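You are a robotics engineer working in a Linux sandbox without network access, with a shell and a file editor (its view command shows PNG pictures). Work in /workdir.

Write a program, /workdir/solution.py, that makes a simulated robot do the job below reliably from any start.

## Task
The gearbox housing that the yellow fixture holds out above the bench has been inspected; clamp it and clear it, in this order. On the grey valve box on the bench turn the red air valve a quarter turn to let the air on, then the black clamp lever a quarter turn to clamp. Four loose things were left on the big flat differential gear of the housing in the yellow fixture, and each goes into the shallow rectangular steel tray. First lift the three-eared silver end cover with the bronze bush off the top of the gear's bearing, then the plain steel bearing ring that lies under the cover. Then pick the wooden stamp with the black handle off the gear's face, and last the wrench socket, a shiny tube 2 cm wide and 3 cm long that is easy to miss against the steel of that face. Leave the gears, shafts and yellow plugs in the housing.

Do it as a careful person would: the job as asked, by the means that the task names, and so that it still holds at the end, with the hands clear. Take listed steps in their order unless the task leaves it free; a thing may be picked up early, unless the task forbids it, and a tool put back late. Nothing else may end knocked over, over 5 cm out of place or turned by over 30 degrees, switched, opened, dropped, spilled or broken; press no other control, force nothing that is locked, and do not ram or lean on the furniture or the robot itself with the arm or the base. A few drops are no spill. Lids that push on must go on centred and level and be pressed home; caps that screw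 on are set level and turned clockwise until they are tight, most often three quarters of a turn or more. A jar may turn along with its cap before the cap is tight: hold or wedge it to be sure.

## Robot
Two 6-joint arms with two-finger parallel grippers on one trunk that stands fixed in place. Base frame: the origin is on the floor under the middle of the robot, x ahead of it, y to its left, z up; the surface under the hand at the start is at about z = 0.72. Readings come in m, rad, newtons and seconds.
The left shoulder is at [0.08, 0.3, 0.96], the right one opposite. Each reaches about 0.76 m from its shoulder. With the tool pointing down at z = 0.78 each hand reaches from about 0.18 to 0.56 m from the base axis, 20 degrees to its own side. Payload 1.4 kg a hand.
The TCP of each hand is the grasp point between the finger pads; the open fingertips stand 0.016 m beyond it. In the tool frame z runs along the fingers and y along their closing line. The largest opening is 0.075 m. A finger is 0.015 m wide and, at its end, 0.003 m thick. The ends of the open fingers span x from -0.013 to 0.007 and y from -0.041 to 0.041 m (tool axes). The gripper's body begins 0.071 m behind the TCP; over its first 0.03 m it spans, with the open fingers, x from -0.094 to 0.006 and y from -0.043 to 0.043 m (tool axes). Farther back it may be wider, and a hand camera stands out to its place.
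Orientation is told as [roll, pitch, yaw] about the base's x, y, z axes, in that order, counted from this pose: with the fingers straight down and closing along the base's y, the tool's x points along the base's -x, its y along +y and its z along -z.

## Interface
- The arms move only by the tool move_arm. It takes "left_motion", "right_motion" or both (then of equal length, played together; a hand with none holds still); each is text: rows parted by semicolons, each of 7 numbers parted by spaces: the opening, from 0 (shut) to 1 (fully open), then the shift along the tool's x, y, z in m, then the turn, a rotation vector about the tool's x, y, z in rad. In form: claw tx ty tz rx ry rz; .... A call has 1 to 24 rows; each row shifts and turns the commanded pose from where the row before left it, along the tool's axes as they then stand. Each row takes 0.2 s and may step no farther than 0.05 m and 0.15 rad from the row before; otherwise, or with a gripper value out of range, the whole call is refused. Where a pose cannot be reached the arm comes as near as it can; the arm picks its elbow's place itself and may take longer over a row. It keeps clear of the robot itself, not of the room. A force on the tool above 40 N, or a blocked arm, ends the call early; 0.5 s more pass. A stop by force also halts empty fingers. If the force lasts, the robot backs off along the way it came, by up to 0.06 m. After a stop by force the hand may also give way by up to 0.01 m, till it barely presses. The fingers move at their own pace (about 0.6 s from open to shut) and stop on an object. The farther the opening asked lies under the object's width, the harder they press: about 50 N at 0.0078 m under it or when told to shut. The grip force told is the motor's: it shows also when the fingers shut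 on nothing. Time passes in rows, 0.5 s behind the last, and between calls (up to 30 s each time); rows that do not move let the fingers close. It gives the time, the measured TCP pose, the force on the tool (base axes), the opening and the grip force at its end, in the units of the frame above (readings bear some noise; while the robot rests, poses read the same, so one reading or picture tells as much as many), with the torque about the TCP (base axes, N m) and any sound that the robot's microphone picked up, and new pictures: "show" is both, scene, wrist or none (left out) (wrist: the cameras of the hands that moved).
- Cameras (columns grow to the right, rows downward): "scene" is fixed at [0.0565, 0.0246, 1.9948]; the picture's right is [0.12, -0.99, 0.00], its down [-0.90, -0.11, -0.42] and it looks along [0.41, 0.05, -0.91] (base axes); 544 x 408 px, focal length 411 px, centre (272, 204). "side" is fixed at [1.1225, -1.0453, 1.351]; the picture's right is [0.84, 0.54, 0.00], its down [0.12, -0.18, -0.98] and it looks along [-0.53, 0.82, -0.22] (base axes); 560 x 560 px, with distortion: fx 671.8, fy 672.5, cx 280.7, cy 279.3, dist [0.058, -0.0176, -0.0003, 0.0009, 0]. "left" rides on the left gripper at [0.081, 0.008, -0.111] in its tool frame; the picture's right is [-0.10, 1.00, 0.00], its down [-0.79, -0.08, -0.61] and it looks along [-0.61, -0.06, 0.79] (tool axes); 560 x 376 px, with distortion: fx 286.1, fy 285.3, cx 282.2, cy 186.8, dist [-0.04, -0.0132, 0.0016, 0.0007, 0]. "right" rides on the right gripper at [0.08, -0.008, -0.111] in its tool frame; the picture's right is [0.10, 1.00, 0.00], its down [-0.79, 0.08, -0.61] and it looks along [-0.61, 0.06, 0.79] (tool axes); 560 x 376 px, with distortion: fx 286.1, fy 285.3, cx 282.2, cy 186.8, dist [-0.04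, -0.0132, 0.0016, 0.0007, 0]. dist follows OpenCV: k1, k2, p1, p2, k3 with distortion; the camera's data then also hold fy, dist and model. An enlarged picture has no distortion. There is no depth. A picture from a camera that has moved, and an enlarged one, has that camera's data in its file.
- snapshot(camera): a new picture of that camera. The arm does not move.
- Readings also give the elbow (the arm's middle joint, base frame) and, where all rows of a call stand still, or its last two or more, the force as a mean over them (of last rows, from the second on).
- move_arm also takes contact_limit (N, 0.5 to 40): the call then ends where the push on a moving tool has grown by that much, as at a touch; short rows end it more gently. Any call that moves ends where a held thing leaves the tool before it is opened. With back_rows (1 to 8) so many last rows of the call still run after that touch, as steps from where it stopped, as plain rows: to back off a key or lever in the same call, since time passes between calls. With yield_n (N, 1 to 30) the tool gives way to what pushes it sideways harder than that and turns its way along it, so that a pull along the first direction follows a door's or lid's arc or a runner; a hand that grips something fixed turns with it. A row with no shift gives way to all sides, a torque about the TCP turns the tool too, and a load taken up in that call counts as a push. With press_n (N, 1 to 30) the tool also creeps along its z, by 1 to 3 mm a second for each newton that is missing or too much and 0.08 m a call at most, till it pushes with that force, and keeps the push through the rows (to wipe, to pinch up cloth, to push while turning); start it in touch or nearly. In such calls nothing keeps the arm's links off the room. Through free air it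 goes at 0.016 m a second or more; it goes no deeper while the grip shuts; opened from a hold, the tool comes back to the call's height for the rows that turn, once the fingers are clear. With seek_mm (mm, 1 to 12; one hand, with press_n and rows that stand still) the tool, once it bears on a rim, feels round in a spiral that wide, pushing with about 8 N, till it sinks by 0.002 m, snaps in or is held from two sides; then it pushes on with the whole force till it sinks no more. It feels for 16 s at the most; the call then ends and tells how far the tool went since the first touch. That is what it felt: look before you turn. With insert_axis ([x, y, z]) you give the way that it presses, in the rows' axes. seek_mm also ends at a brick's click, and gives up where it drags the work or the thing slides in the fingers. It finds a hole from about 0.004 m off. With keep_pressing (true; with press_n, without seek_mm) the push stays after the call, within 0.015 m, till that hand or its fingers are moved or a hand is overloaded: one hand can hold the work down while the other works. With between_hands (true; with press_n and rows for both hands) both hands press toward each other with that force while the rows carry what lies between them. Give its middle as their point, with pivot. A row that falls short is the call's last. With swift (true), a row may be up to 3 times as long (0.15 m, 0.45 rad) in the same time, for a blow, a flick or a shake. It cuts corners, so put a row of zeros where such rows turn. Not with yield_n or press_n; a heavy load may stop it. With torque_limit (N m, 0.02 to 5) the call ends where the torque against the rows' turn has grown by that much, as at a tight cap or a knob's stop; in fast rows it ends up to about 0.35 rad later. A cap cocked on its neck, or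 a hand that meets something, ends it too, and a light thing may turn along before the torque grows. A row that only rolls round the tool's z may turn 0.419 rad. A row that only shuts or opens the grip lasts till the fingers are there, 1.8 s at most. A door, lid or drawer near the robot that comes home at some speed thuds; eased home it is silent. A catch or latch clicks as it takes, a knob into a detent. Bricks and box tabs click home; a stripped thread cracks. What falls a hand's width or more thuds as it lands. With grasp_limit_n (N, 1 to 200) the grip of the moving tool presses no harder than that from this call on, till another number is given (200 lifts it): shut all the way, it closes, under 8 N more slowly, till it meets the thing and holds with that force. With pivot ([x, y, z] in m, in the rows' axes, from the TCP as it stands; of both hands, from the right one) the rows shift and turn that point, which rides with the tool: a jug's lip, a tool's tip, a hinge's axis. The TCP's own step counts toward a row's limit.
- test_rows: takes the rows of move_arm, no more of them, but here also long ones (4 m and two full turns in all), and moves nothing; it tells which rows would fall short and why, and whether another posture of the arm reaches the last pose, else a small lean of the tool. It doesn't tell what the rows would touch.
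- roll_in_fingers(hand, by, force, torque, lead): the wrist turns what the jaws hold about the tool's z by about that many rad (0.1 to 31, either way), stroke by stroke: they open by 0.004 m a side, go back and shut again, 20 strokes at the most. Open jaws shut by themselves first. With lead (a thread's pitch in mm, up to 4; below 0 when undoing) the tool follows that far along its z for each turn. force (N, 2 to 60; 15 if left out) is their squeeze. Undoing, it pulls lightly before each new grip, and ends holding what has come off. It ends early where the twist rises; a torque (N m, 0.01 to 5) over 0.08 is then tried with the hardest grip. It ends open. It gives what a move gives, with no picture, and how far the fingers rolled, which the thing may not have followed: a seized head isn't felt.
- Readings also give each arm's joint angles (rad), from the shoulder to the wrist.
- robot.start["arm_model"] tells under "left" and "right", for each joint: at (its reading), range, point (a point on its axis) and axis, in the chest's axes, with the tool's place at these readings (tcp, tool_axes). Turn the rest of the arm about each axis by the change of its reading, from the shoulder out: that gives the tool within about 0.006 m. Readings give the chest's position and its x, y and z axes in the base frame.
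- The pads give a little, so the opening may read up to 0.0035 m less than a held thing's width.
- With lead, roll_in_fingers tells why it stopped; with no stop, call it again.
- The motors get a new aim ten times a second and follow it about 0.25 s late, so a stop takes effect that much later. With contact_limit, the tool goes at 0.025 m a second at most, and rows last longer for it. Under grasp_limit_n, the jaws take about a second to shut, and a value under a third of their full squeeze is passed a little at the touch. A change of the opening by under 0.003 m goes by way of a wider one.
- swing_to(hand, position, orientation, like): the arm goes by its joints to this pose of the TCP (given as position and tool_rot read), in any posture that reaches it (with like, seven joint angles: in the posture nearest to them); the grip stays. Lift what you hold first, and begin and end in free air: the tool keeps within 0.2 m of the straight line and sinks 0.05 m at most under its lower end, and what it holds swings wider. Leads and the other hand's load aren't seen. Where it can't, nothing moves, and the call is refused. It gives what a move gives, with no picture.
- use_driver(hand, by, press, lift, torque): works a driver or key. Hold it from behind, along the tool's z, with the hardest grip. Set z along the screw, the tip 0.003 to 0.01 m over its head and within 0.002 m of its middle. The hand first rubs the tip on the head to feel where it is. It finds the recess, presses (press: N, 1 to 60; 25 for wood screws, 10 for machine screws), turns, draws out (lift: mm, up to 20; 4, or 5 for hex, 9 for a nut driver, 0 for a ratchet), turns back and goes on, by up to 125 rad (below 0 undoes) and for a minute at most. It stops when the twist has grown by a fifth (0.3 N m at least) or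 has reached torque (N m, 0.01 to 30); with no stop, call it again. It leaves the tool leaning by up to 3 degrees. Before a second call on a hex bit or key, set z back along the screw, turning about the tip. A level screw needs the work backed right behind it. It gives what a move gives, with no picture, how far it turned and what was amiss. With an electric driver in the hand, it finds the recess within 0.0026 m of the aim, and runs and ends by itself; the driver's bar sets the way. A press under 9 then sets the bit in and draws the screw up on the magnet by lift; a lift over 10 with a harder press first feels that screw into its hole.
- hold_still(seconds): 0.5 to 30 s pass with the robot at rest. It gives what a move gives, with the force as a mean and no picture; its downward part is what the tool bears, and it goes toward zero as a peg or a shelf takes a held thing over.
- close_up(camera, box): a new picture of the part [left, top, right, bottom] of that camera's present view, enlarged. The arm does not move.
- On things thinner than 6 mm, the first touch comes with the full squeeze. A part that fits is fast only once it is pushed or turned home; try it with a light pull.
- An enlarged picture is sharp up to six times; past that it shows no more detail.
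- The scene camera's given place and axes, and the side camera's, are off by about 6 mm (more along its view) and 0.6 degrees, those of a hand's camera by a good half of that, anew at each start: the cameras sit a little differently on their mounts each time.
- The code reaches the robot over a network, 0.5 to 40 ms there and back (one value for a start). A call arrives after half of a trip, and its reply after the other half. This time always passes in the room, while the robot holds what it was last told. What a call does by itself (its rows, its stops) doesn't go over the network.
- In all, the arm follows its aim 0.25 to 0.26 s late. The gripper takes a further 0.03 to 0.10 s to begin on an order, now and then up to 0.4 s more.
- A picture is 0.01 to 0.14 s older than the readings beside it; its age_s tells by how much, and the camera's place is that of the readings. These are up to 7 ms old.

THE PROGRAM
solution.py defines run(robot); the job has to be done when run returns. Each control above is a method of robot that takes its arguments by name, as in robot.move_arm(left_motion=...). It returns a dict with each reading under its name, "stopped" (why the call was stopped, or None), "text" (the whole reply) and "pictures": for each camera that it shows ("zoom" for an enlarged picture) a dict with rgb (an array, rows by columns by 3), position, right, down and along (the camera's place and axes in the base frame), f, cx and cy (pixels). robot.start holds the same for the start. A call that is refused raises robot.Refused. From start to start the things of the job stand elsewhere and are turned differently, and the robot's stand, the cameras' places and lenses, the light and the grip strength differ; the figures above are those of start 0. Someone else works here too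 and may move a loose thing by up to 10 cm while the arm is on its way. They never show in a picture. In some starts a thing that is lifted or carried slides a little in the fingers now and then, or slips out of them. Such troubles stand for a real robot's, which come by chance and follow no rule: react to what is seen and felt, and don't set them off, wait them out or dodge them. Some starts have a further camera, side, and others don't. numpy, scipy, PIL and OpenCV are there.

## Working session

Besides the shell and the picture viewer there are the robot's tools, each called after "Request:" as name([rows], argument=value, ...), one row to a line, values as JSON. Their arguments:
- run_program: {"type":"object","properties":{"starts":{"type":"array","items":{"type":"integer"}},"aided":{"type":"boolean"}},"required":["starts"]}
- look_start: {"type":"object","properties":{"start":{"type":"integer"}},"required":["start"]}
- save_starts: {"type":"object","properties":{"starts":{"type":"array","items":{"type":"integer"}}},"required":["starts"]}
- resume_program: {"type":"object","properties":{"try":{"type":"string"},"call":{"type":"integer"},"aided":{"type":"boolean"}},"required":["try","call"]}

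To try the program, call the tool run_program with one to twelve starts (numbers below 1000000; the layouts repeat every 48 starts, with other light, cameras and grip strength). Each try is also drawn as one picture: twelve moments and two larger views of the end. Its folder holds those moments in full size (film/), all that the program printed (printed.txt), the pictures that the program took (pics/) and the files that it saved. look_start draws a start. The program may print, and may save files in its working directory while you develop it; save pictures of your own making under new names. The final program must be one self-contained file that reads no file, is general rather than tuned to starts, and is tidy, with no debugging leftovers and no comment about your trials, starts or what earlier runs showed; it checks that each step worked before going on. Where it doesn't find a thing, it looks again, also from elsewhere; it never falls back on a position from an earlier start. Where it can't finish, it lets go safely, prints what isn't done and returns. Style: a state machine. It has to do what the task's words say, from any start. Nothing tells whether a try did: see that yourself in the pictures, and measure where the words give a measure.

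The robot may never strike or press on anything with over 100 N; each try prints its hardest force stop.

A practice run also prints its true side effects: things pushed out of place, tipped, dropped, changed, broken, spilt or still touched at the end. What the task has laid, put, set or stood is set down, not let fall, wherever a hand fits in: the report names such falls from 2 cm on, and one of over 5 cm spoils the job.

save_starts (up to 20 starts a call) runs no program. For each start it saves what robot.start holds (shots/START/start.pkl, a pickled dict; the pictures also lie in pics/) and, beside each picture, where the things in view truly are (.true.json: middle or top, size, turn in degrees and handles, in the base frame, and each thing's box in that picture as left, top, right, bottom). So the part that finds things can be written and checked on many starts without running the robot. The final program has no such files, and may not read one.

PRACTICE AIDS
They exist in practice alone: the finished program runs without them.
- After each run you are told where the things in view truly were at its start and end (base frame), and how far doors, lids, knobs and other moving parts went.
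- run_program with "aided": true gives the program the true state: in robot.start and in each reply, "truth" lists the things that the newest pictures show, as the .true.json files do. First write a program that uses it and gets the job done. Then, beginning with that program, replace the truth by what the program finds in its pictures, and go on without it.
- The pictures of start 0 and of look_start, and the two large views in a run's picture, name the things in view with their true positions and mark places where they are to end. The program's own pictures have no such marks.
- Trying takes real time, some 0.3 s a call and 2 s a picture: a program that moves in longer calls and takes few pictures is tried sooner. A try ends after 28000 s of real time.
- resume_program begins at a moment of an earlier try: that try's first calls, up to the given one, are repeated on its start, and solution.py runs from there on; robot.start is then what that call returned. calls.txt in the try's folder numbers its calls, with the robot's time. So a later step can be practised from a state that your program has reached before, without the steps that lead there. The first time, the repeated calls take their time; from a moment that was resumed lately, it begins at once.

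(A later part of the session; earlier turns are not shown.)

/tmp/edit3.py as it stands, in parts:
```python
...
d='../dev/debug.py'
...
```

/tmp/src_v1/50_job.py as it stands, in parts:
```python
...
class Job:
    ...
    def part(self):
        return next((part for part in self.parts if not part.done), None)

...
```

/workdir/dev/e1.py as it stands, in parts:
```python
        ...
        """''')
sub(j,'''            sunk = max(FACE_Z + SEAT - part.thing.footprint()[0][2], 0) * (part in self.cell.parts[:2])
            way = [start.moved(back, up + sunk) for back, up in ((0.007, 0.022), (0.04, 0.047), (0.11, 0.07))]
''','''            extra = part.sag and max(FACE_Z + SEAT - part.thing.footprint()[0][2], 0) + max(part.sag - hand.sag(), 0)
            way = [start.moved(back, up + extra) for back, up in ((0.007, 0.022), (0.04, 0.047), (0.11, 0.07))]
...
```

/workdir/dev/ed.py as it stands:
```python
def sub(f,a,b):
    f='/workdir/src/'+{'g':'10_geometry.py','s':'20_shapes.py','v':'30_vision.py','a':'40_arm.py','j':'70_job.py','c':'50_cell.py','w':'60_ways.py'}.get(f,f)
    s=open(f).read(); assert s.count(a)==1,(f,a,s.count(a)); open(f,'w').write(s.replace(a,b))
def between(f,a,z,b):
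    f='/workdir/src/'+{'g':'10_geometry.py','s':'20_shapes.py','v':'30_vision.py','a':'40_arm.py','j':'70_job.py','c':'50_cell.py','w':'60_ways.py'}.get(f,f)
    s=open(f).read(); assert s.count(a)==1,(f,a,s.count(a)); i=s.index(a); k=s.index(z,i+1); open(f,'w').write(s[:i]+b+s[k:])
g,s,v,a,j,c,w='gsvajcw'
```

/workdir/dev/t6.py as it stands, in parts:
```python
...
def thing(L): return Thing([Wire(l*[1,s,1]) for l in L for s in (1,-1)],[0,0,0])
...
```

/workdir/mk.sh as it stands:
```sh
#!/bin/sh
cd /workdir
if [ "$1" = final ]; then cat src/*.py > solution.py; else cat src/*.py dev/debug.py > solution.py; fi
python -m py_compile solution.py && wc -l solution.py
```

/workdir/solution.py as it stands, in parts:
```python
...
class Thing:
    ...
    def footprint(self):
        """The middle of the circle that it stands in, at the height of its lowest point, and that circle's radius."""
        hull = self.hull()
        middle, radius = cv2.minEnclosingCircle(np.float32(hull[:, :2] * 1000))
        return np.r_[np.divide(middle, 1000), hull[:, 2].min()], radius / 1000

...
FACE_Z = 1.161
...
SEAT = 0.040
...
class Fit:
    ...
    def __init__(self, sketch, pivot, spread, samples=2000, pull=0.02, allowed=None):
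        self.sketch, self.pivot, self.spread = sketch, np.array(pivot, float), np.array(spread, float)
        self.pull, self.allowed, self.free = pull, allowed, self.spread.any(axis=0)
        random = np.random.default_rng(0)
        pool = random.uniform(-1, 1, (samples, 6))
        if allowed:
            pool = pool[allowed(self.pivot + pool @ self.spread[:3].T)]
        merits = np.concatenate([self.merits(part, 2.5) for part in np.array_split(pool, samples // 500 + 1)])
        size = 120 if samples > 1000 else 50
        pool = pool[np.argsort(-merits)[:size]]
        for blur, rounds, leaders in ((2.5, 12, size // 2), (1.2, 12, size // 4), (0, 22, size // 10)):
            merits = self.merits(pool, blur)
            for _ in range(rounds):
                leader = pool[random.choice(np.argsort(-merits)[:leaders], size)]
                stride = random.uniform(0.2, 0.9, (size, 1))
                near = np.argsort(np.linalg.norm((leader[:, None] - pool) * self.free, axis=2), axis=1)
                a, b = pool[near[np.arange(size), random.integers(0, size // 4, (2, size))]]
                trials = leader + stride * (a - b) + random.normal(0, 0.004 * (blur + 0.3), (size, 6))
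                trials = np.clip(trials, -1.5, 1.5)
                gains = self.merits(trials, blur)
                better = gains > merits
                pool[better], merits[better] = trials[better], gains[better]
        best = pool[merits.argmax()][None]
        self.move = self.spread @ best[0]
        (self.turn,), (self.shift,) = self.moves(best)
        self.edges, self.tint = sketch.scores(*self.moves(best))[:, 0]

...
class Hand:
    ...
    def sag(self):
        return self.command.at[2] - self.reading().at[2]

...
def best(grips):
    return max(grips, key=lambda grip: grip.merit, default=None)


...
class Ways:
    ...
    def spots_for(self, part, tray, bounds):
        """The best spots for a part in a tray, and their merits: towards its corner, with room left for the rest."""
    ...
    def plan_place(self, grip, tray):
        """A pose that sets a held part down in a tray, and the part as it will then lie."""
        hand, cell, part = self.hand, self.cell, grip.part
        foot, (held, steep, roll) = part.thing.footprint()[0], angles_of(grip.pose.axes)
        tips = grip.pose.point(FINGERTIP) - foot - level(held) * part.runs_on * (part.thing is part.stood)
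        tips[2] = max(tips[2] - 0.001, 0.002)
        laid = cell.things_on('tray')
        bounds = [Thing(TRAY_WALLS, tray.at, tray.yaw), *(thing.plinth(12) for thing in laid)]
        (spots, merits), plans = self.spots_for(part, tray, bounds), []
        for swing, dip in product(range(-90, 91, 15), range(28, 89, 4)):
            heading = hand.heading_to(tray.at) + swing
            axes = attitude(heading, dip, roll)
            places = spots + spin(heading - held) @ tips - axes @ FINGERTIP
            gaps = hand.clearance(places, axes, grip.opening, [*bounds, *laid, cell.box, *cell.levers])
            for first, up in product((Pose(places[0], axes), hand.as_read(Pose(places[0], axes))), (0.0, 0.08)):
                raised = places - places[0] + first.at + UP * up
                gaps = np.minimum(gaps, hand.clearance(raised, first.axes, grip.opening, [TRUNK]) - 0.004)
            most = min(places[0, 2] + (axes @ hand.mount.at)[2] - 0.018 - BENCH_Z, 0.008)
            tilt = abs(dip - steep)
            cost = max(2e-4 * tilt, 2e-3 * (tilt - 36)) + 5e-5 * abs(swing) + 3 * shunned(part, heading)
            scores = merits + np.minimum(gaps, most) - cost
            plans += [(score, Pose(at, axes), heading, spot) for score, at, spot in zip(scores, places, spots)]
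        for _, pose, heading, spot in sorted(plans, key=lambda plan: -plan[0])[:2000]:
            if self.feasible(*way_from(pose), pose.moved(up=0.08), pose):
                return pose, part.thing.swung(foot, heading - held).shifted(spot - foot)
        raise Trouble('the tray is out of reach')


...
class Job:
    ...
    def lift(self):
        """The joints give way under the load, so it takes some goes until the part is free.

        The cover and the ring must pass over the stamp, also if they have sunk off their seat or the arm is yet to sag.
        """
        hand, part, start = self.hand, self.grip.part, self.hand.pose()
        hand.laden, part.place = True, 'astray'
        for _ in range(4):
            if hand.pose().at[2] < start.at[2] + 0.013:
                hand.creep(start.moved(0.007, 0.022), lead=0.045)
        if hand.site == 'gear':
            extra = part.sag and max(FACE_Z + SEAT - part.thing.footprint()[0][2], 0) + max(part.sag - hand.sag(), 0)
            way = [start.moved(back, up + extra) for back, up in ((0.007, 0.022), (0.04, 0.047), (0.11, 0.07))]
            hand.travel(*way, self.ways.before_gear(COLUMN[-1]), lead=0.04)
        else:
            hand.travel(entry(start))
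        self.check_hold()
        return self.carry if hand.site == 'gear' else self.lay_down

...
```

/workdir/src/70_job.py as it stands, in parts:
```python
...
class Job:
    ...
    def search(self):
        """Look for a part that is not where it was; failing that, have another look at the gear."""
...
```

```bash
cd /workdir && cat > dev/st7.py <<'E'
import re,glob,sys,numpy as np
for f in sorted(glob.glob('runs/06[6-9]_start*/log.txt')+glob.glob('runs/07*_start*/log.txt')):
    if len(sys.argv)>1 and f.split('/')[1][:3] not in sys.argv[1:]: continue
    T=open(f).read()
    if 'STATE lay_down socket' not in T: continue
    g=re.findall(r'plan_grip socket.*dip (\d+)',T)[-1]
    A=T[T.rindex('STATE lay_down socket'):]; B,C=A.split('STATE check_laid')[:2]
    dip=re.findall(r'move.*dip (\d+)',B)[-1]
    t0=re.findall(r'TRUTH socket.*tilt (\d+)',B); t1=re.findall(r'TRUTH socket.*tilt (\d+)',C)
    L=B.split('\n'); k=[i for i,l in enumerate(L) if 'jaws' in l][-1]
    def p(x):
        v=[[float(a) for a in m.split()] for m in re.findall(r'\[([^\]]*)\]',x)]
        return v[1][2]-v[2][2],v[3][2],float(re.search(r' w (\S+)',x)[1]),np.hypot(*v[2][:2])
    a,b=p(L[k-2]),p(L[k-1]); z=float(re.search(r'plan_place \[\s*\S+\s+\S+\s+([\d.]+)',B)[1])
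    print(t1[-1:] ,'rel',int(dip)-int(g),f.split('/')[1],'grip',g,'dip',dip,'tilt',t0,'z %+.1f %+.1f lag %+.1f %+.1f w %.1f %.1f'%(a[0]-z,b[0]-z,a[1],b[1],a[2],b[2]))
E
python dev/st7.py | sort -k1,1 -k3,3n; grep -A70 "STATE recover" runs/069_start7030/log.txt | grep "STATE\|TROUB\|TRUTH\|recog\|plan_p\|aim\|jaws\|seek bea" | cut -c1-180 | head -50
```

```text
['0'] rel 6 066_start6007 grip 30 dip 36 tilt ['8'] z +0.7 +0.6 lag -3.7 -6.6 w 19.9 20.7
['0'] rel 6 068_start7017 grip 30 dip 36 tilt ['5'] z +3.3 +3.0 lag +0.2 -9.1 w 22.8 23.6
['0'] rel 8 067_start6035 grip 28 dip 36 tilt ['19', '10'] z +4.7 +3.5 lag -5.7 -9.4 w 21.6 20.3
['0'] rel 10 068_start7013 grip 30 dip 40 tilt ['16', '11'] z +6.3 +5.9 lag -11.1 -11.9 w 22.6 23.0
['0'] rel 10 068_start7020 grip 30 dip 40 tilt ['17', '11'] z +5.5 +5.5 lag -10.4 -11.7 w 22.6 23.2
['0'] rel 12 066_start6040 grip 20 dip 32 tilt ['27', '15'] z +1.5 +0.8 lag -2.8 -6.9 w 19.6 20.3
['0'] rel 12 068_start7014 grip 20 dip 32 tilt ['26'] z +2.2 +1.7 lag -1.9 -7.8 w 20.1 20.6
['0'] rel 14 067_start6023 grip 30 dip 44 tilt ['14'] z +3.3 +2.8 lag -7.2 -8.8 w 21.6 22.1
['0'] rel 16 066_start6002 grip 20 dip 36 tilt ['16'] z +5.0 +4.9 lag -6.7 -11.0 w 20.2 20.6
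['0'] rel 16 066_start6014 grip 20 dip 36 tilt ['16'] z +0.6 +0.0 lag -2.2 -6.0 w 19.9 20.6
['0'] rel 16 066_start6027 grip 20 dip 36 tilt ['18'] z +4.8 +2.2 lag -8.3 -8.4 w 19.9 20.4
['0'] rel 16 067_start6037 grip 20 dip 36 tilt ['15'] z +3.6 -5.2 lag -0.8 -0.9 w 20.5 20.6
['0'] rel 16 067_start6042 grip 20 dip 36 tilt ['18'] z +3.1 +2.8 lag -5.1 -9.0 w 20.0 20.6
['0'] rel 16 068_start6008 grip 20 dip 36 tilt ['26'] z +4.5 +4.3 lag -7.7 -10.7 w 19.6 20.4
['0'] rel 16 068_start7008 grip 20 dip 36 tilt ['15'] z +3.4 +0.9 lag -0.7 -7.0 w 20.0 20.4
['0'] rel 16 068_start7011 grip 20 dip 36 tilt ['16'] z +6.5 +6.1 lag -5.8 -12.4 w 19.6 20.5
['0'] rel 16 068_start7026 grip 20 dip 36 tilt ['17'] z +1.2 +0.5 lag +0.1 -6.5 w 19.8 20.5
['0'] rel 18 069_start7012 grip 22 dip 40 tilt ['17'] z +5.4 +5.3 lag -3.5 -10.9 w 22.8 23.1
['0'] rel 18 069_start7022 grip 18 dip 36 tilt ['21'] z +5.0 +4.2 lag -7.7 -10.3 w 19.8 20.6
['0'] rel 20 066_start6004 grip 16 dip 36 tilt ['19'] z +3.9 -0.2 lag -1.5 -5.7 w 19.8 20.3
['0'] rel 20 066_start6010 grip 20 dip 40 tilt ['22'] z +10.4 +10.3 lag -14.3 -16.6 w 19.6 20.5
['0'] rel 20 066_start6021 grip 20 dip 40 tilt ['25'] z +5.8 +5.8 lag -8.8 -12.0 w 19.5 20.3
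['0'] rel 20 066_start6033 grip 16 dip 36 tilt ['19'] z +3.0 -0.2 lag -0.9 -5.6 w 20.0 20.5
['0'] rel 20 066_start6045 grip 16 dip 36 tilt ['21'] z +3.5 +2.1 lag -4.1 -8.2 w 20.1 20.9
['0'] rel 20 067_start6015 grip 20 dip 40 tilt ['26'] z +1.3 -0.4 lag -3.4 -5.6 w 20.0 20.6
['0'] rel 20 067_start6031 grip 20 dip 40 tilt ['27'] z +2.6 +2.8 lag -5.8 -8.8 w 20.0 20.4
['0'] rel 20 067_start6046 grip 20 dip 40 tilt ['44'] z +7.3 +7.4 lag -8.4 -13.5 w 20.2 20.4
['0'] rel 20 068_start7019 grip 20 dip 40 tilt ['27'] z +2.1 +2.0 lag -8.4 -8.0 w 19.7 20.4
['0'] rel 20 068_start7025 grip 20 dip 40 tilt ['25'] z +4.6 +4.5 lag -5.7 -10.4 w 19.9 20.8
['0'] rel 20 069_start7010 grip 20 dip 40 tilt ['21'] z +2.9 -1.9 lag -5.2 -4.1 w 19.9 20.6
['0'] rel 20 069_start7023 grip 20 dip 40 tilt ['25'] z +2.3 +2.1 lag -3.3 -8.3 w 20.2 20.7
['0'] rel 22 067_start6016 grip 26 dip 48 tilt ['21'] z +4.1 +2.3 lag -3.9 -8.6 w 22.5 23.3
['0'] rel 24 066_start13 grip 20 dip 44 tilt ['24'] z +4.0 -2.0 lag -1.4 -4.1 w 20.0 20.8
['0'] rel 24 067_start6020 grip 16 dip 40 tilt ['30'] z +6.0 +5.5 lag -9.4 -11.5 w 19.9 20.6
['0'] rel 24 067_start6025 grip 20 dip 44 tilt ['23'] z +3.4 +2.1 lag -2.4 -8.4 w 19.6 20.7
['0'] rel 24 068_start6020 grip 16 dip 40 tilt ['29'] z +4.8 +1.9 lag -3.8 -7.8 w 20.3 20.6
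['34'] rel 26 067_start6019 grip 22 dip 48 tilt ['25'] z +4.7 +3.5 lag -4.2 -9.2 w 22.6 23.2
['90'] rel 28 068_start7009 grip 20 dip 48 tilt ['28'] z +3.8 +0.9 lag -3.9 -7.0 w 19.9 20.6
['90'] rel 28 069_start7024 grip 20 dip 48 tilt ['27'] z +4.3 +2.4 lag -5.0 -8.7 w 19.8 20.6
[256.4] STATE recover bearing ring real 398
[257.5]   jaws 0.0 0.0 F [-1.4 -0.1  0.8]
[261.4] STATE search bearing ring real 400
[262.9]     TRUTH bearing outer ring [ 637.  250. 1197.] -91.0 tilt 34 [1.172, 1.222]
[267.6]   recognise bearing outer ring 52 spot [ 685.1  247.6 1161. ] foot [ 652.8  253.6 1159.6] tilt 2 e 0.63
[267.6] STATE view_astray bearing ring real 415
[275.6]   seek bearing outer ring [55] at [ 663.3  249.8 1165.7] yaw -132 moved [10.3 -4.   4.7] e 0.33 t 0.00
[275.6] TROUBLE there is no room to take up the bearing ring
[275.6] TROUBLE there is no room to take up the bearing ring
[275.6] STATE recover bearing ring real 423
[281.8] STATE search bearing ring real 426
[286.6]   recognise bearing outer ring 62 spot [ 685.1  247.6 1161. ] foot [ 689.2  199.3 1148.3] tilt 48 e 0.24
[286.6] STATE view_astray bearing ring real 445
[295.7]   seek bearing outer ring [65] at [ 664.2  244.3 1188.3] yaw 166 moved [14.1 -3.6 -5.7] e 0.47 t 0.00
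[295.7]   plan_pinch [ 652.7  244.3 1194.6] [ 2.1 20.  -3.8] local [0. 0. 8.] opening 75 merit 0.5
[295.7] STATE pinch bearing ring real 455
[302.1]   seek bearing outer ring [66] at [ 674.1  244.9 1194.4] yaw 166 moved [9.9 0.6 6.1] e 0.39 t 0.00
[305.0]   seek bearing outer ring [67] at [ 676.7  246.6 1193.9] yaw 166 moved [ 2.6  1.7 -0.5] e 0.39 t 0.00
[311.7]   aim [ 641.7  246.3 1208.7] from [  0.5  -2.4 -10.6] to [ 0.7 -0.1  3.8] dip 21.1 F [ 8.2 -0.2  7.4]
[314.7]   aim [ 655.8  246.5 1203.6] from [2.5 2.2 2.7] to [-0.9  0.2  1.3] dip 20.0 F [-5.2  0.4 -4.6]
[316.7]   aim [ 665.2  246.6 1200.2] from [ 0.3 -0.3 -4.8] to [ 2.5  0.2 -0.5] dip 20.3 F [ 1.4 -1.3  2. ]
[318.2]   jaws 0.7946666666666666 0.0608 F [ 1.  -0.1  2.3]
[319.6]   jaws 0.0 0.0602 F [ 5.1 -0.8  4.7]
[319.6] TROUBLE the fingers did not get the bearing ring
[319.6] STATE recover bearing ring real 478
[320.9]   jaws 1.0 0.0748 F [-6.7  0.4 -4.5]
[324.2] STATE search bearing ring real 481
[325.8]     TRUTH bearing outer ring [ 661.  270. 1200.] -77.0 tilt 43 [1.165, 1.235]
[330.5]   recognise bearing outer ring 74 spot [ 685.1  247.6 1161. ] foot [ 675.8  281.4 1148.3] tilt 48 e 0.51
[330.5] STATE view_astray bearing ring real 497
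[339.4]   seek bearing outer ring [77] at [ 677.7  264.8 1192.9] yaw 138 moved [ 5.4  0.3 -1.1] e 0.50 t 0.00
[339.4]   plan_pinch [ 670.2  273.4 1196.8] [-46.8   0.   -5.1] local [0. 0. 8.] opening 75 merit -1.6
[339.4] STATE pinch bearing ring real 513
[346.9]   seek bearing outer ring [78] at [ 677.3  255.5 1201. ] yaw 138 moved [-0.4 -9.4  8.2] e 0.42 t 0.00
[350.1]   seek bearing outer ring [79] at [ 684.1  253.7 1203.6] yaw 138 moved [ 6.8 -1.8  2.5] e 0.40 t 0.00
[352.9]   aim [ 659.5  280.4 1207.5] from [-0.1 -0.1 -1.2] to [-0.1 -0.1 -1.2] dip -0.3 F [-7.9 -1.  -4.2]
[354.0]   aim [ 669.8  269.5 1207.5] from [-1.   0.1  0.4] to [-1.   0.1  0.4] dip 0.1 F [-9.  -1.3 -3.9]
[355.3]   aim [ 676.6  262.2 1207.5] from [-0.8 -0.1  0.5] to [-0.8 -0.1  0.5] dip 0.1 F [-14.   -3.3  -7. ]
[357.0]   jaws 0.7946666666666666 0.0652 F [-1.3  0.   0.8]
[358.1]   jaws 0.0 0.0652 F [-2.4  0.5  0.9]
[358.1] STATE lift bearing ring real 528
[364.5] STATE carry bearing ring real 533
[364.5]     TRUTH bearing outer ring [ 438.  277. 1256.] -42.0 tilt 37 [1.222, 1.29]
[364.5] STATE lay_down bearing ring real 538
[364.5]   plan_place [ 436.6 -119.8  757.4] [-53.3  32.   -5.1] gap 9.5 local [-30.  48.   4.]
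[376.2]     TRUTH bearing outer ring [ 410. -104.  831.] -82.0 tilt 18 [0.81, 0.851]
[384.4]   jaws 1.0 0.0752 F [-0.2  1.4  1. ]
[387.7] STATE check_laid bearing ring real 558
[390.3]     TRUTH bearing outer ring [ 416. -109.  732.] -83.0 tilt 0 [0.724, 0.74]
[390.3]   seek bearing outer ring [83] at [ 428.  -112.6  747. ] yaw 146 moved [-11.   12.2   0. ] e 0.39 t 0.00Traceback (most recent call last):
  File "/workdir/dev/st7.py", line 14, in <module>
    a,b=p(L[k-2]),p(L[k-1]); z=float(re.search(r'plan_place \[\s*\S+\s+\S+\s+([\d.]+)',B)[1])
                  ~^^^^^^^^
  File "/workdir/dev/st7.py", line 13, in p
    return v[1][2]-v[2][2],v[3][2],float(re.search(r' w (\S+)',x)[1]),np.hypot(*v[2][:2])
           ~^^^
IndexError: list index out of range
```

```bash
cd /workdir && grep -A22 "STATE lay_down socket" runs/069_start7027/log.txt | grep -v "register\|drip" | cut -c1-170; echo; grep -B16 -m1 "STATE recover" runs/069_start7030/log.txt | cut -c1-170
```

```text
[339.2] STATE lay_down socket real 493
[339.2]   plan_place [ 283.5 -299.8  749.8] [64.7 44.  -0. ] gap -1.3 local [36. 32.  4.]
[352.6]   move [ 283.5 -299.8  829.8] dip 44 miss [ 0.7 -1.3  0.2] lag [4.7 0.1 1.5] w 22.3 elbow 2.648
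[352.6]     TRUTH socket [ 287. -295.  815.] -76.0 tilt 23 [0.796, 0.834]
[355.3]   move [ 283.5 -299.8  809.8] dip 44 miss [-1.5 -0.9  0.1] lag [ 3.  -1.   1.3] w 22.3 elbow 2.649
[356.9]   move [ 283.5 -299.8  781.3] dip 44 miss [-2.9  0.7 -1.1] lag [ 0.  -0.3 -0.1] w 22.3 elbow 2.686
[358.4]   move [ 283.5 -299.8  753.3] dip 44 miss [-3.5 -1.8 -4.3] lag [-3.4 -2.3 -4.5] w 22.3 elbow 2.707
[359.9]   STOP stopped in row 3 (right hand): the held thing left the tool; the commanded pose is now the measured one
[361.0]   jaws 0.56 0.0415 F [-0.2  0.4  0.4]
[363.9]   move [ 277.4 -312.9  795.7] dip 44 miss [ 3.5 -2.9  2.5] lag [ 3.7 -2.9  2.7] w 41.5 elbow 2.66
[365.0]   move [ 275.  -317.9  829.8] dip 44 miss [-0.3  0.2  1.2] lag [ 3.4 -2.7  3.9] w 41.5 elbow 2.583
[365.0] STATE check_laid socket real 520
[368.2]   move [ 273.5 -300.7  880. ] dip 82 miss [-3.5  3.3 -2. ] lag [-0.1  0.6  1.6] w 74.4 elbow 2.327
[368.2]     TRUTH bearing outer ring [ 266. -340.  732.] 132.0 tilt 0 [0.724, 0.74]
[368.2]     TRUTH inspection stamp [ 332. -281.  758.] -35.0 tilt 0 [0.724, 0.792]
[368.2]     TRUTH socket [ 293. -297.  735.] -41.0 tilt 71 [0.716, 0.755]
[368.2]   seek socket [63] at [ 284.5 -310.3  724. ] yaw 75 moved [ 2.6 -6.9  0. ] e 0.19 t 0.00
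[370.7]   move [ 273.5 -300.7  880. ] dip 82 miss [-4.1  1.3 -5.2] lag [-4.5  1.6 -3.9] w 0.0 elbow 2.328

[242.3]   move [ 642.6  258.8 1221.8] dip 14 miss [ 3.7  0.1 -5.3] lag [ 2.9 -0.2 -4.1] w 74.9 elbow 0.918
[242.3]   register gear 44 e 0.36 off [ 14.4  -2.1 -17.7] [-1.8  4.4 -2.5] change [-0.1  0.8  0.2] [ 0.4  0.1 -0.2] q [-1.   1.  -0.   3.5  1.2  1. ] [ 13.8 -14.7   5.8]
[242.3]   seek bearing outer ring [45] at [ 686.6  248.7 1201. ] yaw 0 moved [1.5 1.2 0. ] e 0.50 t 0.00
[242.3]   plan_grip bearing ring slide 0 [ 675.5  250.1 1208.2] heading -15 dip 14 merit 19.6 room 7.0 gap 7.3 q [0.01, 0.56, 0.73, 0.46, 1.29, -0.08]
[242.3] STATE close_in bearing ring real 387
[246.0]   move [ 660.2  254.1 1218.2] dip 13 miss [ 0.3 -0.3  2.7] lag [ 3.  -0.3 -1.3] w 74.9 elbow 0.862
[246.9]   aim [ 660.2  254.1 1218.2] from [ 0.3 -0.3  2.7] to [-0.8  0.3  0.1] dip 12.4 F [-7.8  1.1 -6.2]
[248.2]   move [ 677.6  249.5 1213.2] dip 13 miss [-1.2 -0.6 -2.8] lag [ 2.1 -0.7 -4.4] w 74.9 elbow 0.731
[249.1]   aim [ 675.5  250.1 1208.2] from [-3.4  0.  -7.9] to [-0.3  0.4  1.3] dip 14.1 F [-10.3   1.1  -8.3]
[250.4]   jaws 0.8266666666666667 0.0656 F [-5.  -0.7  0.1]
[251.6]   jaws 0.0 0.0655 F [-5.7  0.3  0.8]
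[251.6] STATE lift bearing ring real 393
[253.1]   move [ 668.9  251.3 1229. ] dip 14 miss [ 0.4  1.2 13.1] lag [ 1.3  0.9 10.7] w 65.5 elbow 0.515
[254.2]   move [ 668.9  251.3 1229. ] dip 14 miss [-0.4 -0.3 -0.4] lag [ 0.9  0.7 10.4] w 65.5 elbow 0.478
[256.4]   STOP stopped in row 9 (left hand): the held thing left the tool; the commanded pose is now the measured one
[256.4] TROUBLE the left arm stopped in row 9 (left hand): the held thing left the tool; the commanded pose is now the measured one
[256.4] STATE recover bearing ring real 398
```

```bash
cd /workdir/dev && export PYTHONPATH=.:$PYTHONPATH && cat > e3.py <<'E'
from ed import *
sub(w,'''        (spots, merits), plans = self.spots_for(part, tray, bounds), []
''','''        (spots, merits), plans = self.spots_for(part, tray, bounds), []
        steady = 20 if part is cell.socket else 36  # the tilt from which it still settles on its foot
''')
sub(w,'2e-3 * (tilt - 36)','2e-3 * (tilt - steady)')
sub(j,'''        The cover and the ring must pass over the stamp, also if they have sunk off their seat or the arm is yet to sag.
        """''','''        To pass over the stamp, a cover or ring goes higher if it has sunk off its seat or the arm is yet to sag."""''')
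E
python e3.py; cd ..; ./mk.sh final; awk 'length>120{print FILENAME": "FNR}' solution.py; python - <<'E'
import ast,collections,re
src=open('/workdir/solution.py').read(); t=ast.parse(src)
words=collections.Counter(re.findall(r'[A-Za-z_]\w*',src))
for n in ast.walk(t):
    if isinstance(n,(ast.FunctionDef,ast.ClassDef)) and words[n.name]<2: print('unused',n.name)
    if isinstance(n,ast.alias) and words[n.asname or n.name]<2: print('unused import',n.name)
    if isinstance(n,ast.FunctionDef):
        st={x.id for x in ast.walk(n) if isinstance(x,ast.Name) and isinstance(x.ctx,ast.Store)}|{a.arg for a in n.args.args}
        ld={x.id for x in ast.walk(n) if isinstance(x,ast.Name) and isinstance(x.ctx,ast.Load)}
        if st-ld-{'_','self'}: print(n.name,'unused local',st-ld-{'_','self'})
for n in t.body:
    if isinstance(n,ast.Assign) and words[n.targets[0].id]<2: print('unused const',n.targets[0].id)
sa={x.attr for x in ast.walk(t) if isinstance(x,ast.Attribute) and isinstance(x.ctx,ast.Store)}
la={x.attr for x in ast.walk(t) if isinstance(x,ast.Attribute) and isinstance(x.ctx,ast.Load)}
print('attrs never read',sa-la)
E
grep -n -i "truth\|open(\|imwrite\|debug\|trial\b\|earlier\|print(" solution.py
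```

```text
1770 solution.py
edges unused local {'eye'}
attrs never read {'move'}
175:    def footprint(self):
183:        at, size = self.footprint()
366:    """What a view would show of some things, to be scored for many trial moves of them at once."""
494:            thing = thing.shifted(spot - thing.footprint()[0])
951:        size = Thing(part.shape, UP).footprint()[1] * scene.f / np.linalg.norm(self.tray.at - scene.eye)
1158:        hand, foot, hull, poses = self.hand, thing.footprint()[0], thing.hull(), []
1244:        straight, ground = hand.heading_to(thing.at), Thing([Solid((-50, 1), 60)], thing.footprint()[0])
1288:        apart, size = np.linalg.norm(spots[:, None] - spots, axis=2), part.thing.footprint()[1]
1290:        for other in (thing.footprint()[1] for thing in self.cell.things_on('gear')):
1301:        foot, (held, steep, roll) = part.thing.footprint()[0], angles_of(grip.pose.axes)
1358:                print('Setback: %s.' % trouble)
1361:        print('Not done: the %s.' % ', the '.join(step.name for step in left) if left else 'All done.')
1538:            extra = part.sag and max(FACE_Z + SEAT - part.thing.footprint()[0][2], 0) + max(part.sag - hand.sag(), 0)
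1628:                spot = np.r_[part.thing.footprint()[0][:2], BENCH_Z]
1679:            yield np.r_[part.thing.footprint()[0][:2], BENCH_Z], 0.04
1741:        edge = grip.part.thing.footprint()[1] * abs(math.sin(math.radians(tilt)))
```

```bash
cd /workdir/dev && export PYTHONPATH=.:$PYTHONPATH && cat > e4.py <<'E'
from ed import *
sub(v,'''        self.move = self.spread @ best[0]
''','')
sub(j,'''            extra = part.sag and max(FACE_Z + SEAT - part.thing.footprint()[0][2], 0) + max(part.sag - hand.sag(), 0)
''','''            sunk = max(FACE_Z + SEAT - part.thing.footprint()[0][2], 0)
            extra = sunk + max(part.sag - hand.sag(), 0) if part in (self.cell.cover, self.cell.ring) else 0.0
''')
E
python e4.py; cd ..; grep -n "\.move\b" src/*.py dev/debug.py; ./mk.sh final; awk 'length>120{print FILENAME": "FNR}' solution.py; ls runs | grep -c "start20[0-9][0-9]$"; rm -rf runs/06[5-8]*/pics runs/06[5-8]*/look*.pkl
```

```text
1770 solution.py
0
```

Request:
run_program(starts=[2000,2004,2008,2012,2016,2020,2024,2028,2032,2036,2040,2044])

```text
start 2000: the program ran to its end; ended at 399 s after 259 calls; force stops 0; side effects: none; picture: runs/070_start2000/film.png
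truly, at the start (base frame, m): red air valve middle [0.58, -0.146, 0.794], turned to 0.0 degrees (shut 0.0, open 90.0); black clamp lever middle [0.596, -0.255, 0.794], turned to 90.0 degrees (shut 0.0, open 90.0); bearing end cover middle [0.63, 0.246, 1.227], turned -90.0 degrees; steel drip tray middle [0.34, -0.202, 0.732], turned 163.0 degrees; bearing outer ring middle [0.627, 0.249, 1.209], turned -90.0 degrees; inspection stamp middle [0.558, 0.208, 1.195], turned -59.0 degrees; socket middle [0.565, 0.29, 1.175], turned -90.0 degrees; taper roller bearing middle [0.56, 0.31, 0.735], turned -90.0 degrees; taper roller bearing middle [0.56, 0.23, 0.735], turned -60.0 degrees; taper roller bearing middle [0.56, 0.15, 0.735], turned -30.0 degrees; blue parts tray middle [0.61, 0.19, 0.729], turned -90.0 degrees; plugs drawer middle [0.386, -0.07, 0.597], slid to 0.0 (shut 0.0, open 0.36); taper roller bearing middle [0.56, 0.07, 0.735], turned 0.0 degrees; bolts drawer middle [0.386, -0.57, 0.597], slid to 0.0 (shut 0.0, open 0.36); differential gear middle [0.627, 0.249, 1.111], turned -39.0 degrees; gauge power key middle [0.628, -0.63, 0.855], slid to -0.0 (shut 0.0, open 0.002)
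truly, at the end (base frame, m): red air valve middle [0.596, -0.13, 0.794], turned to 90.0 degrees (shut 0.0, open 90.0); black clamp lever middle [0.58, -0.271, 0.794], turned to -0.0 degrees (shut 0.0, open 90.0); bearing end cover middle [0.343, -0.247, 0.734], turned -148.0 degrees; steel drip tray middle [0.34, -0.202, 0.732], turned 163.0 degrees; bearing outer ring middle [0.325, -0.151, 0.732], turned -104.0 degrees; inspection stamp middle [0.394, -0.16, 0.758], turned -110.0 degrees; socket middle [0.274, -0.261, 0.738], turned 163.0 degrees; differential gear middle [0.627, 0.249, 1.111], turned -39.0 degrees; taper roller bearing middle [0.56, 0.23, 0.735], turned -60.0 degrees; taper roller bearing middle [0.56, 0.31, 0.735], turned -90.0 degrees; taper roller bearing middle [0.56, 0.15, 0.735], turned -30.0 degrees; short-pinion output shaft middle [0.682, 0.135, 1.082], turned -22.0 degrees; bronze bush middle [0.343, -0.247, 0.745], slid to 0.0 (shut 0.0, open 0.011); blue parts tray middle [0.61, 0.19, 0.729], turned -90.0 degrees; taper roller bearing middle [0.56, 0.07, 0.735], turned 0.0 degrees; gauge power key middle [0.628, -0.63, 0.855], slid to -0.0 (shut 0.0, open 0.002)
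truly, parts that move: red air valve turns from 0 (shut) to 90 (open) degrees: 0 at the start, 0 to 90 on the way, 90 at the end; black clamp lever turns from 0 (shut) to 90 (open) degrees: 90 at the start, -0 to 90 on the way, -0 at the end; plugs drawer slides from 0 (shut) to 360 (open) mm: 0 at the start, 0 to 0 on the way, 0 at the end; bolts drawer slides from 0 (shut) to 360 (open) mm: 0 at the start, 0 to 0 on the way, 0 at the end; gauge power key slides from 0 (shut) to 2 (open) mm: -0 at the start, -0 to -0 on the way, -0 at the end; gauge plunger slides from 0 (shut) to 37 (open) mm: -0 at the start, -0 to -0 on the way, -0 at the end; gauge lifting lever turns from 0 (shut) to 60 (open) degrees: -0 at the start, -0 to -0 on the way, -0 at the end; bronze bush slides from 0 (shut) to 11 (open) mm: 0 at the start, 0 to 0 on the way, 0 at the end
All done.

start 2004: the program ran to its end; ended at 481 s after 320 calls; force stops 0; side effects: none; picture: runs/070_start2004/film.png
truly, at the start (base frame, m): red air valve middle [0.53, -0.146, 0.794], turned to 0.0 degrees (shut 0.0, open 90.0); black clamp lever middle [0.546, -0.255, 0.794], turned to 90.0 degrees (shut 0.0, open 90.0); bearing end cover middle [0.58, 0.246, 1.227], turned -90.0 degrees; steel drip tray middle [0.293, -0.127, 0.732], turned 11.0 degrees; bearing outer ring middle [0.577, 0.249, 1.209], turned -90.0 degrees; inspection stamp middle [0.508, 0.208, 1.195], turned -59.0 degrees; socket middle [0.515, 0.29, 1.175], turned -90.0 degrees; taper roller bearing middle [0.51, 0.31, 0.735], turned -90.0 degrees; taper roller bearing middle [0.51, 0.23, 0.735], turned -60.0 degrees; taper roller bearing middle [0.51, 0.15, 0.735], turned -30.0 degrees; blue parts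 tray middle [0.56, 0.19, 0.729], turned -90.0 degrees; taper roller bearing middle [0.51, 0.07, 0.735], turned 0.0 degrees; differential gear middle [0.577, 0.249, 1.111], turned -39.0 degrees; gauge plunger middle [0.59, -0.63, 0.801], slid to -0.0 (shut 0.0, open 0.037); short-pinion output shaft middle [0.632, 0.135, 1.082], turned -22.0 degrees; wide-gear output shaft middle [0.708, 0.261, 1.079], turned -5.0 degrees
truly, at the end (base frame, m): red air valve middle [0.546, -0.13, 0.794], turned to 90.0 degrees (shut 0.0, open 90.0); black clamp lever middle [0.53, -0.271, 0.794], turned to -0.0 degrees (shut 0.0, open 90.0); bearing end cover middle [0.326, -0.165, 0.734], turned -145.0 degrees; steel drip tray middle [0.293, -0.127, 0.732], turned 11.0 degrees; bearing outer ring middle [0.257, -0.087, 0.732], turned -136.0 degrees; inspection stamp middle [0.326, -0.063, 0.758], turned -107.0 degrees; socket middle [0.268, -0.205, 0.738], turned -166.0 degrees; differential gear middle [0.577, 0.249, 1.111], turned -39.0 degrees; taper roller bearing middle [0.51, 0.23, 0.735], turned -60.0 degrees; taper roller bearing middle [0.51, 0.15, 0.735], turned -30.0 degrees; short-pinion output shaft middle [0.632, 0.135, 1.082], turned -22.0 degrees; blue parts tray middle [0.56, 0.19, 0.729], turned -90.0 degrees; gauge lifting lever middle [0.595, -0.674, 0.858], turned to -0.0 degrees (shut 0.0, open 60.0); taper roller bearing middle [0.51, 0.07, 0.735], turned 0.0 degrees; bolts drawer middle [0.336, -0.57, 0.597], slid to 0.0 (shut 0.0, open 0.36); gearbox housing middle [0.656, 0.218, 1.061], turned -39.0 degrees
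truly, parts that move: red air valve turns from 0 (shut) to 90 (open) degrees: 0 at the start, 0 to 90 on the way, 90 at the end; black clamp lever turns from 0 (shut) to 90 (open) degrees: 90 at the start, -0 to 90 on the way, -0 at the end; gauge plunger slides from 0 (shut) to 37 (open) mm: -0 at the start, -0 to -0 on the way, -0 at the end; bronze bush slides from 0 (shut) to 11 (open) mm: 0 at the start, 0 to 0 on the way, 0 at the end; yellow clamp jaw slides from -3 (shut) to 40 (open) mm: 0.7 at the start, 0.7 to 0.7 on the way, 0.7 at the end; gauge lifting lever turns from 0 (shut) to 60 (open) degrees: -0 at the start, -0 to -0 on the way, -0 at the end; gauge power key slides from 0 (shut) to 2 (open) mm: -0 at the start, -0 to -0 on the way, -0 at the end; plugs drawer slides from 0 (shut) to 360 (open) mm: 0 at the start, 0 to 0 on the way, 0 at the end
Setback: the left arm stopped in row 4 (left hand): the held thing left the tool; the commanded pose is now the measured one.
Setback: the left arm stopped in row 7 (left hand): the held thing left the tool; the commanded pose is now the measured one.
All done.

start 2008: the program ran to its end; ended at 380 s after 240 calls; force stops 0; side effects: none; picture: runs/070_start2008/film.png
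truly, at the start (base frame, m): red air valve middle [0.58, -0.146, 0.794], turned to 0.0 degrees (shut 0.0, open 90.0); black clamp lever middle [0.596, -0.255, 0.794], turned to 90.0 degrees (shut 0.0, open 90.0); bearing end cover middle [0.63, 0.246, 1.227], turned -90.0 degrees; steel drip tray middle [0.396, -0.195, 0.732], turned 55.0 degrees; bearing outer ring middle [0.627, 0.249, 1.209], turned -90.0 degrees; inspection stamp middle [0.558, 0.208, 1.195], turned -59.0 degrees; socket middle [0.565, 0.29, 1.175], turned -90.0 degrees; taper roller bearing middle [0.56, 0.31, 0.735], turned -90.0 degrees; taper roller bearing middle [0.56, 0.23, 0.735], turned -60.0 degrees; taper roller bearing middle [0.56, 0.15, 0.735], turned -30.0 degrees; blue parts tray middle [0.61, 0.19, 0.729], turned -90.0 degrees; plugs drawer middle [0.386, -0.07, 0.597], slid to 0.0 (shut 0.0, open 0.36); taper roller bearing middle [0.56, 0.07, 0.735], turned 0.0 degrees; bolts drawer middle [0.386, -0.57, 0.597], slid to 0.0 (shut 0.0, open 0.36); differential gear middle [0.627, 0.249, 1.111], turned -39.0 degrees; gauge plunger middle [0.64, -0.63, 0.801], slid to -0.0 (shut 0.0, open 0.037)
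truly, at the end (base frame, m): red air valve middle [0.596, -0.13, 0.794], turned to 90.0 degrees (shut 0.0, open 90.0); black clamp lever middle [0.58, -0.271, 0.794], turned to -0.0 degrees (shut 0.0, open 90.0); bearing end cover middle [0.419, -0.228, 0.734], turned -141.0 degrees; steel drip tray middle [0.396, -0.195, 0.732], turned 55.0 degrees; bearing outer ring middle [0.373, -0.141, 0.732], turned -131.0 degrees; inspection stamp middle [0.327, -0.193, 0.758], turned -120.0 degrees; socket middle [0.451, -0.163, 0.738], turned -162.0 degrees; differential gear middle [0.627, 0.249, 1.111], turned -39.0 degrees; taper roller bearing middle [0.56, 0.31, 0.735], turned -90.0 degrees; taper roller bearing middle [0.56, 0.23, 0.735], turned -60.0 degrees; taper roller bearing middle [0.56, 0.15, 0.735], turned -30.0 degrees; short-pinion output shaft middle [0.682, 0.135, 1.082], turned -22.0 degrees; blue parts tray middle [0.61, 0.19, 0.729], turned -90.0 degrees; taper roller bearing middle [0.56, 0.07, 0.735], turned 0.0 degrees; gearbox housing middle [0.706, 0.218, 1.061], turned -39.0 degrees; bolts drawer middle [0.386, -0.57, 0.597], slid to 0.0 (shut 0.0, open 0.36)
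truly, parts that move: red air valve turns from 0 (shut) to 90 (open) degrees: 0 at the start, 0 to 90 on the way, 90 at the end; black clamp lever turns from 0 (shut) to 90 (open) degrees: 90 at the start, -0 to 90 on the way, -0 at the end; plugs drawer slides from 0 (shut) to 360 (open) mm: 0 at the start, 0 to 0 on the way, 0 at the end; bolts drawer slides from 0 (shut) to 360 (open) mm: 0 at the start, 0 to 0 on the way, 0 at the end; gauge plunger slides from 0 (shut) to 37 (open) mm: -0 at the start, -0 to -0 on the way, -0 at the end; bronze bush slides from 0 (shut) to 11 (open) mm: 0 at the start, 0 to 0 on the way, 0 at the end; yellow clamp jaw slides from -3 (shut) to 40 (open) mm: 0.7 at the start, 0.7 to 0.7 on the way, 0.7 at the end; gauge lifting lever turns from 0 (shut) to 60 (open) degrees: -0 at the start, -0 to -0 on the way, -0 at the end
All done.

start 2012: the program ran to its end; ended at 417 s after 279 calls; force stops 0; side effects: none; picture: runs/070_start2012/film.png
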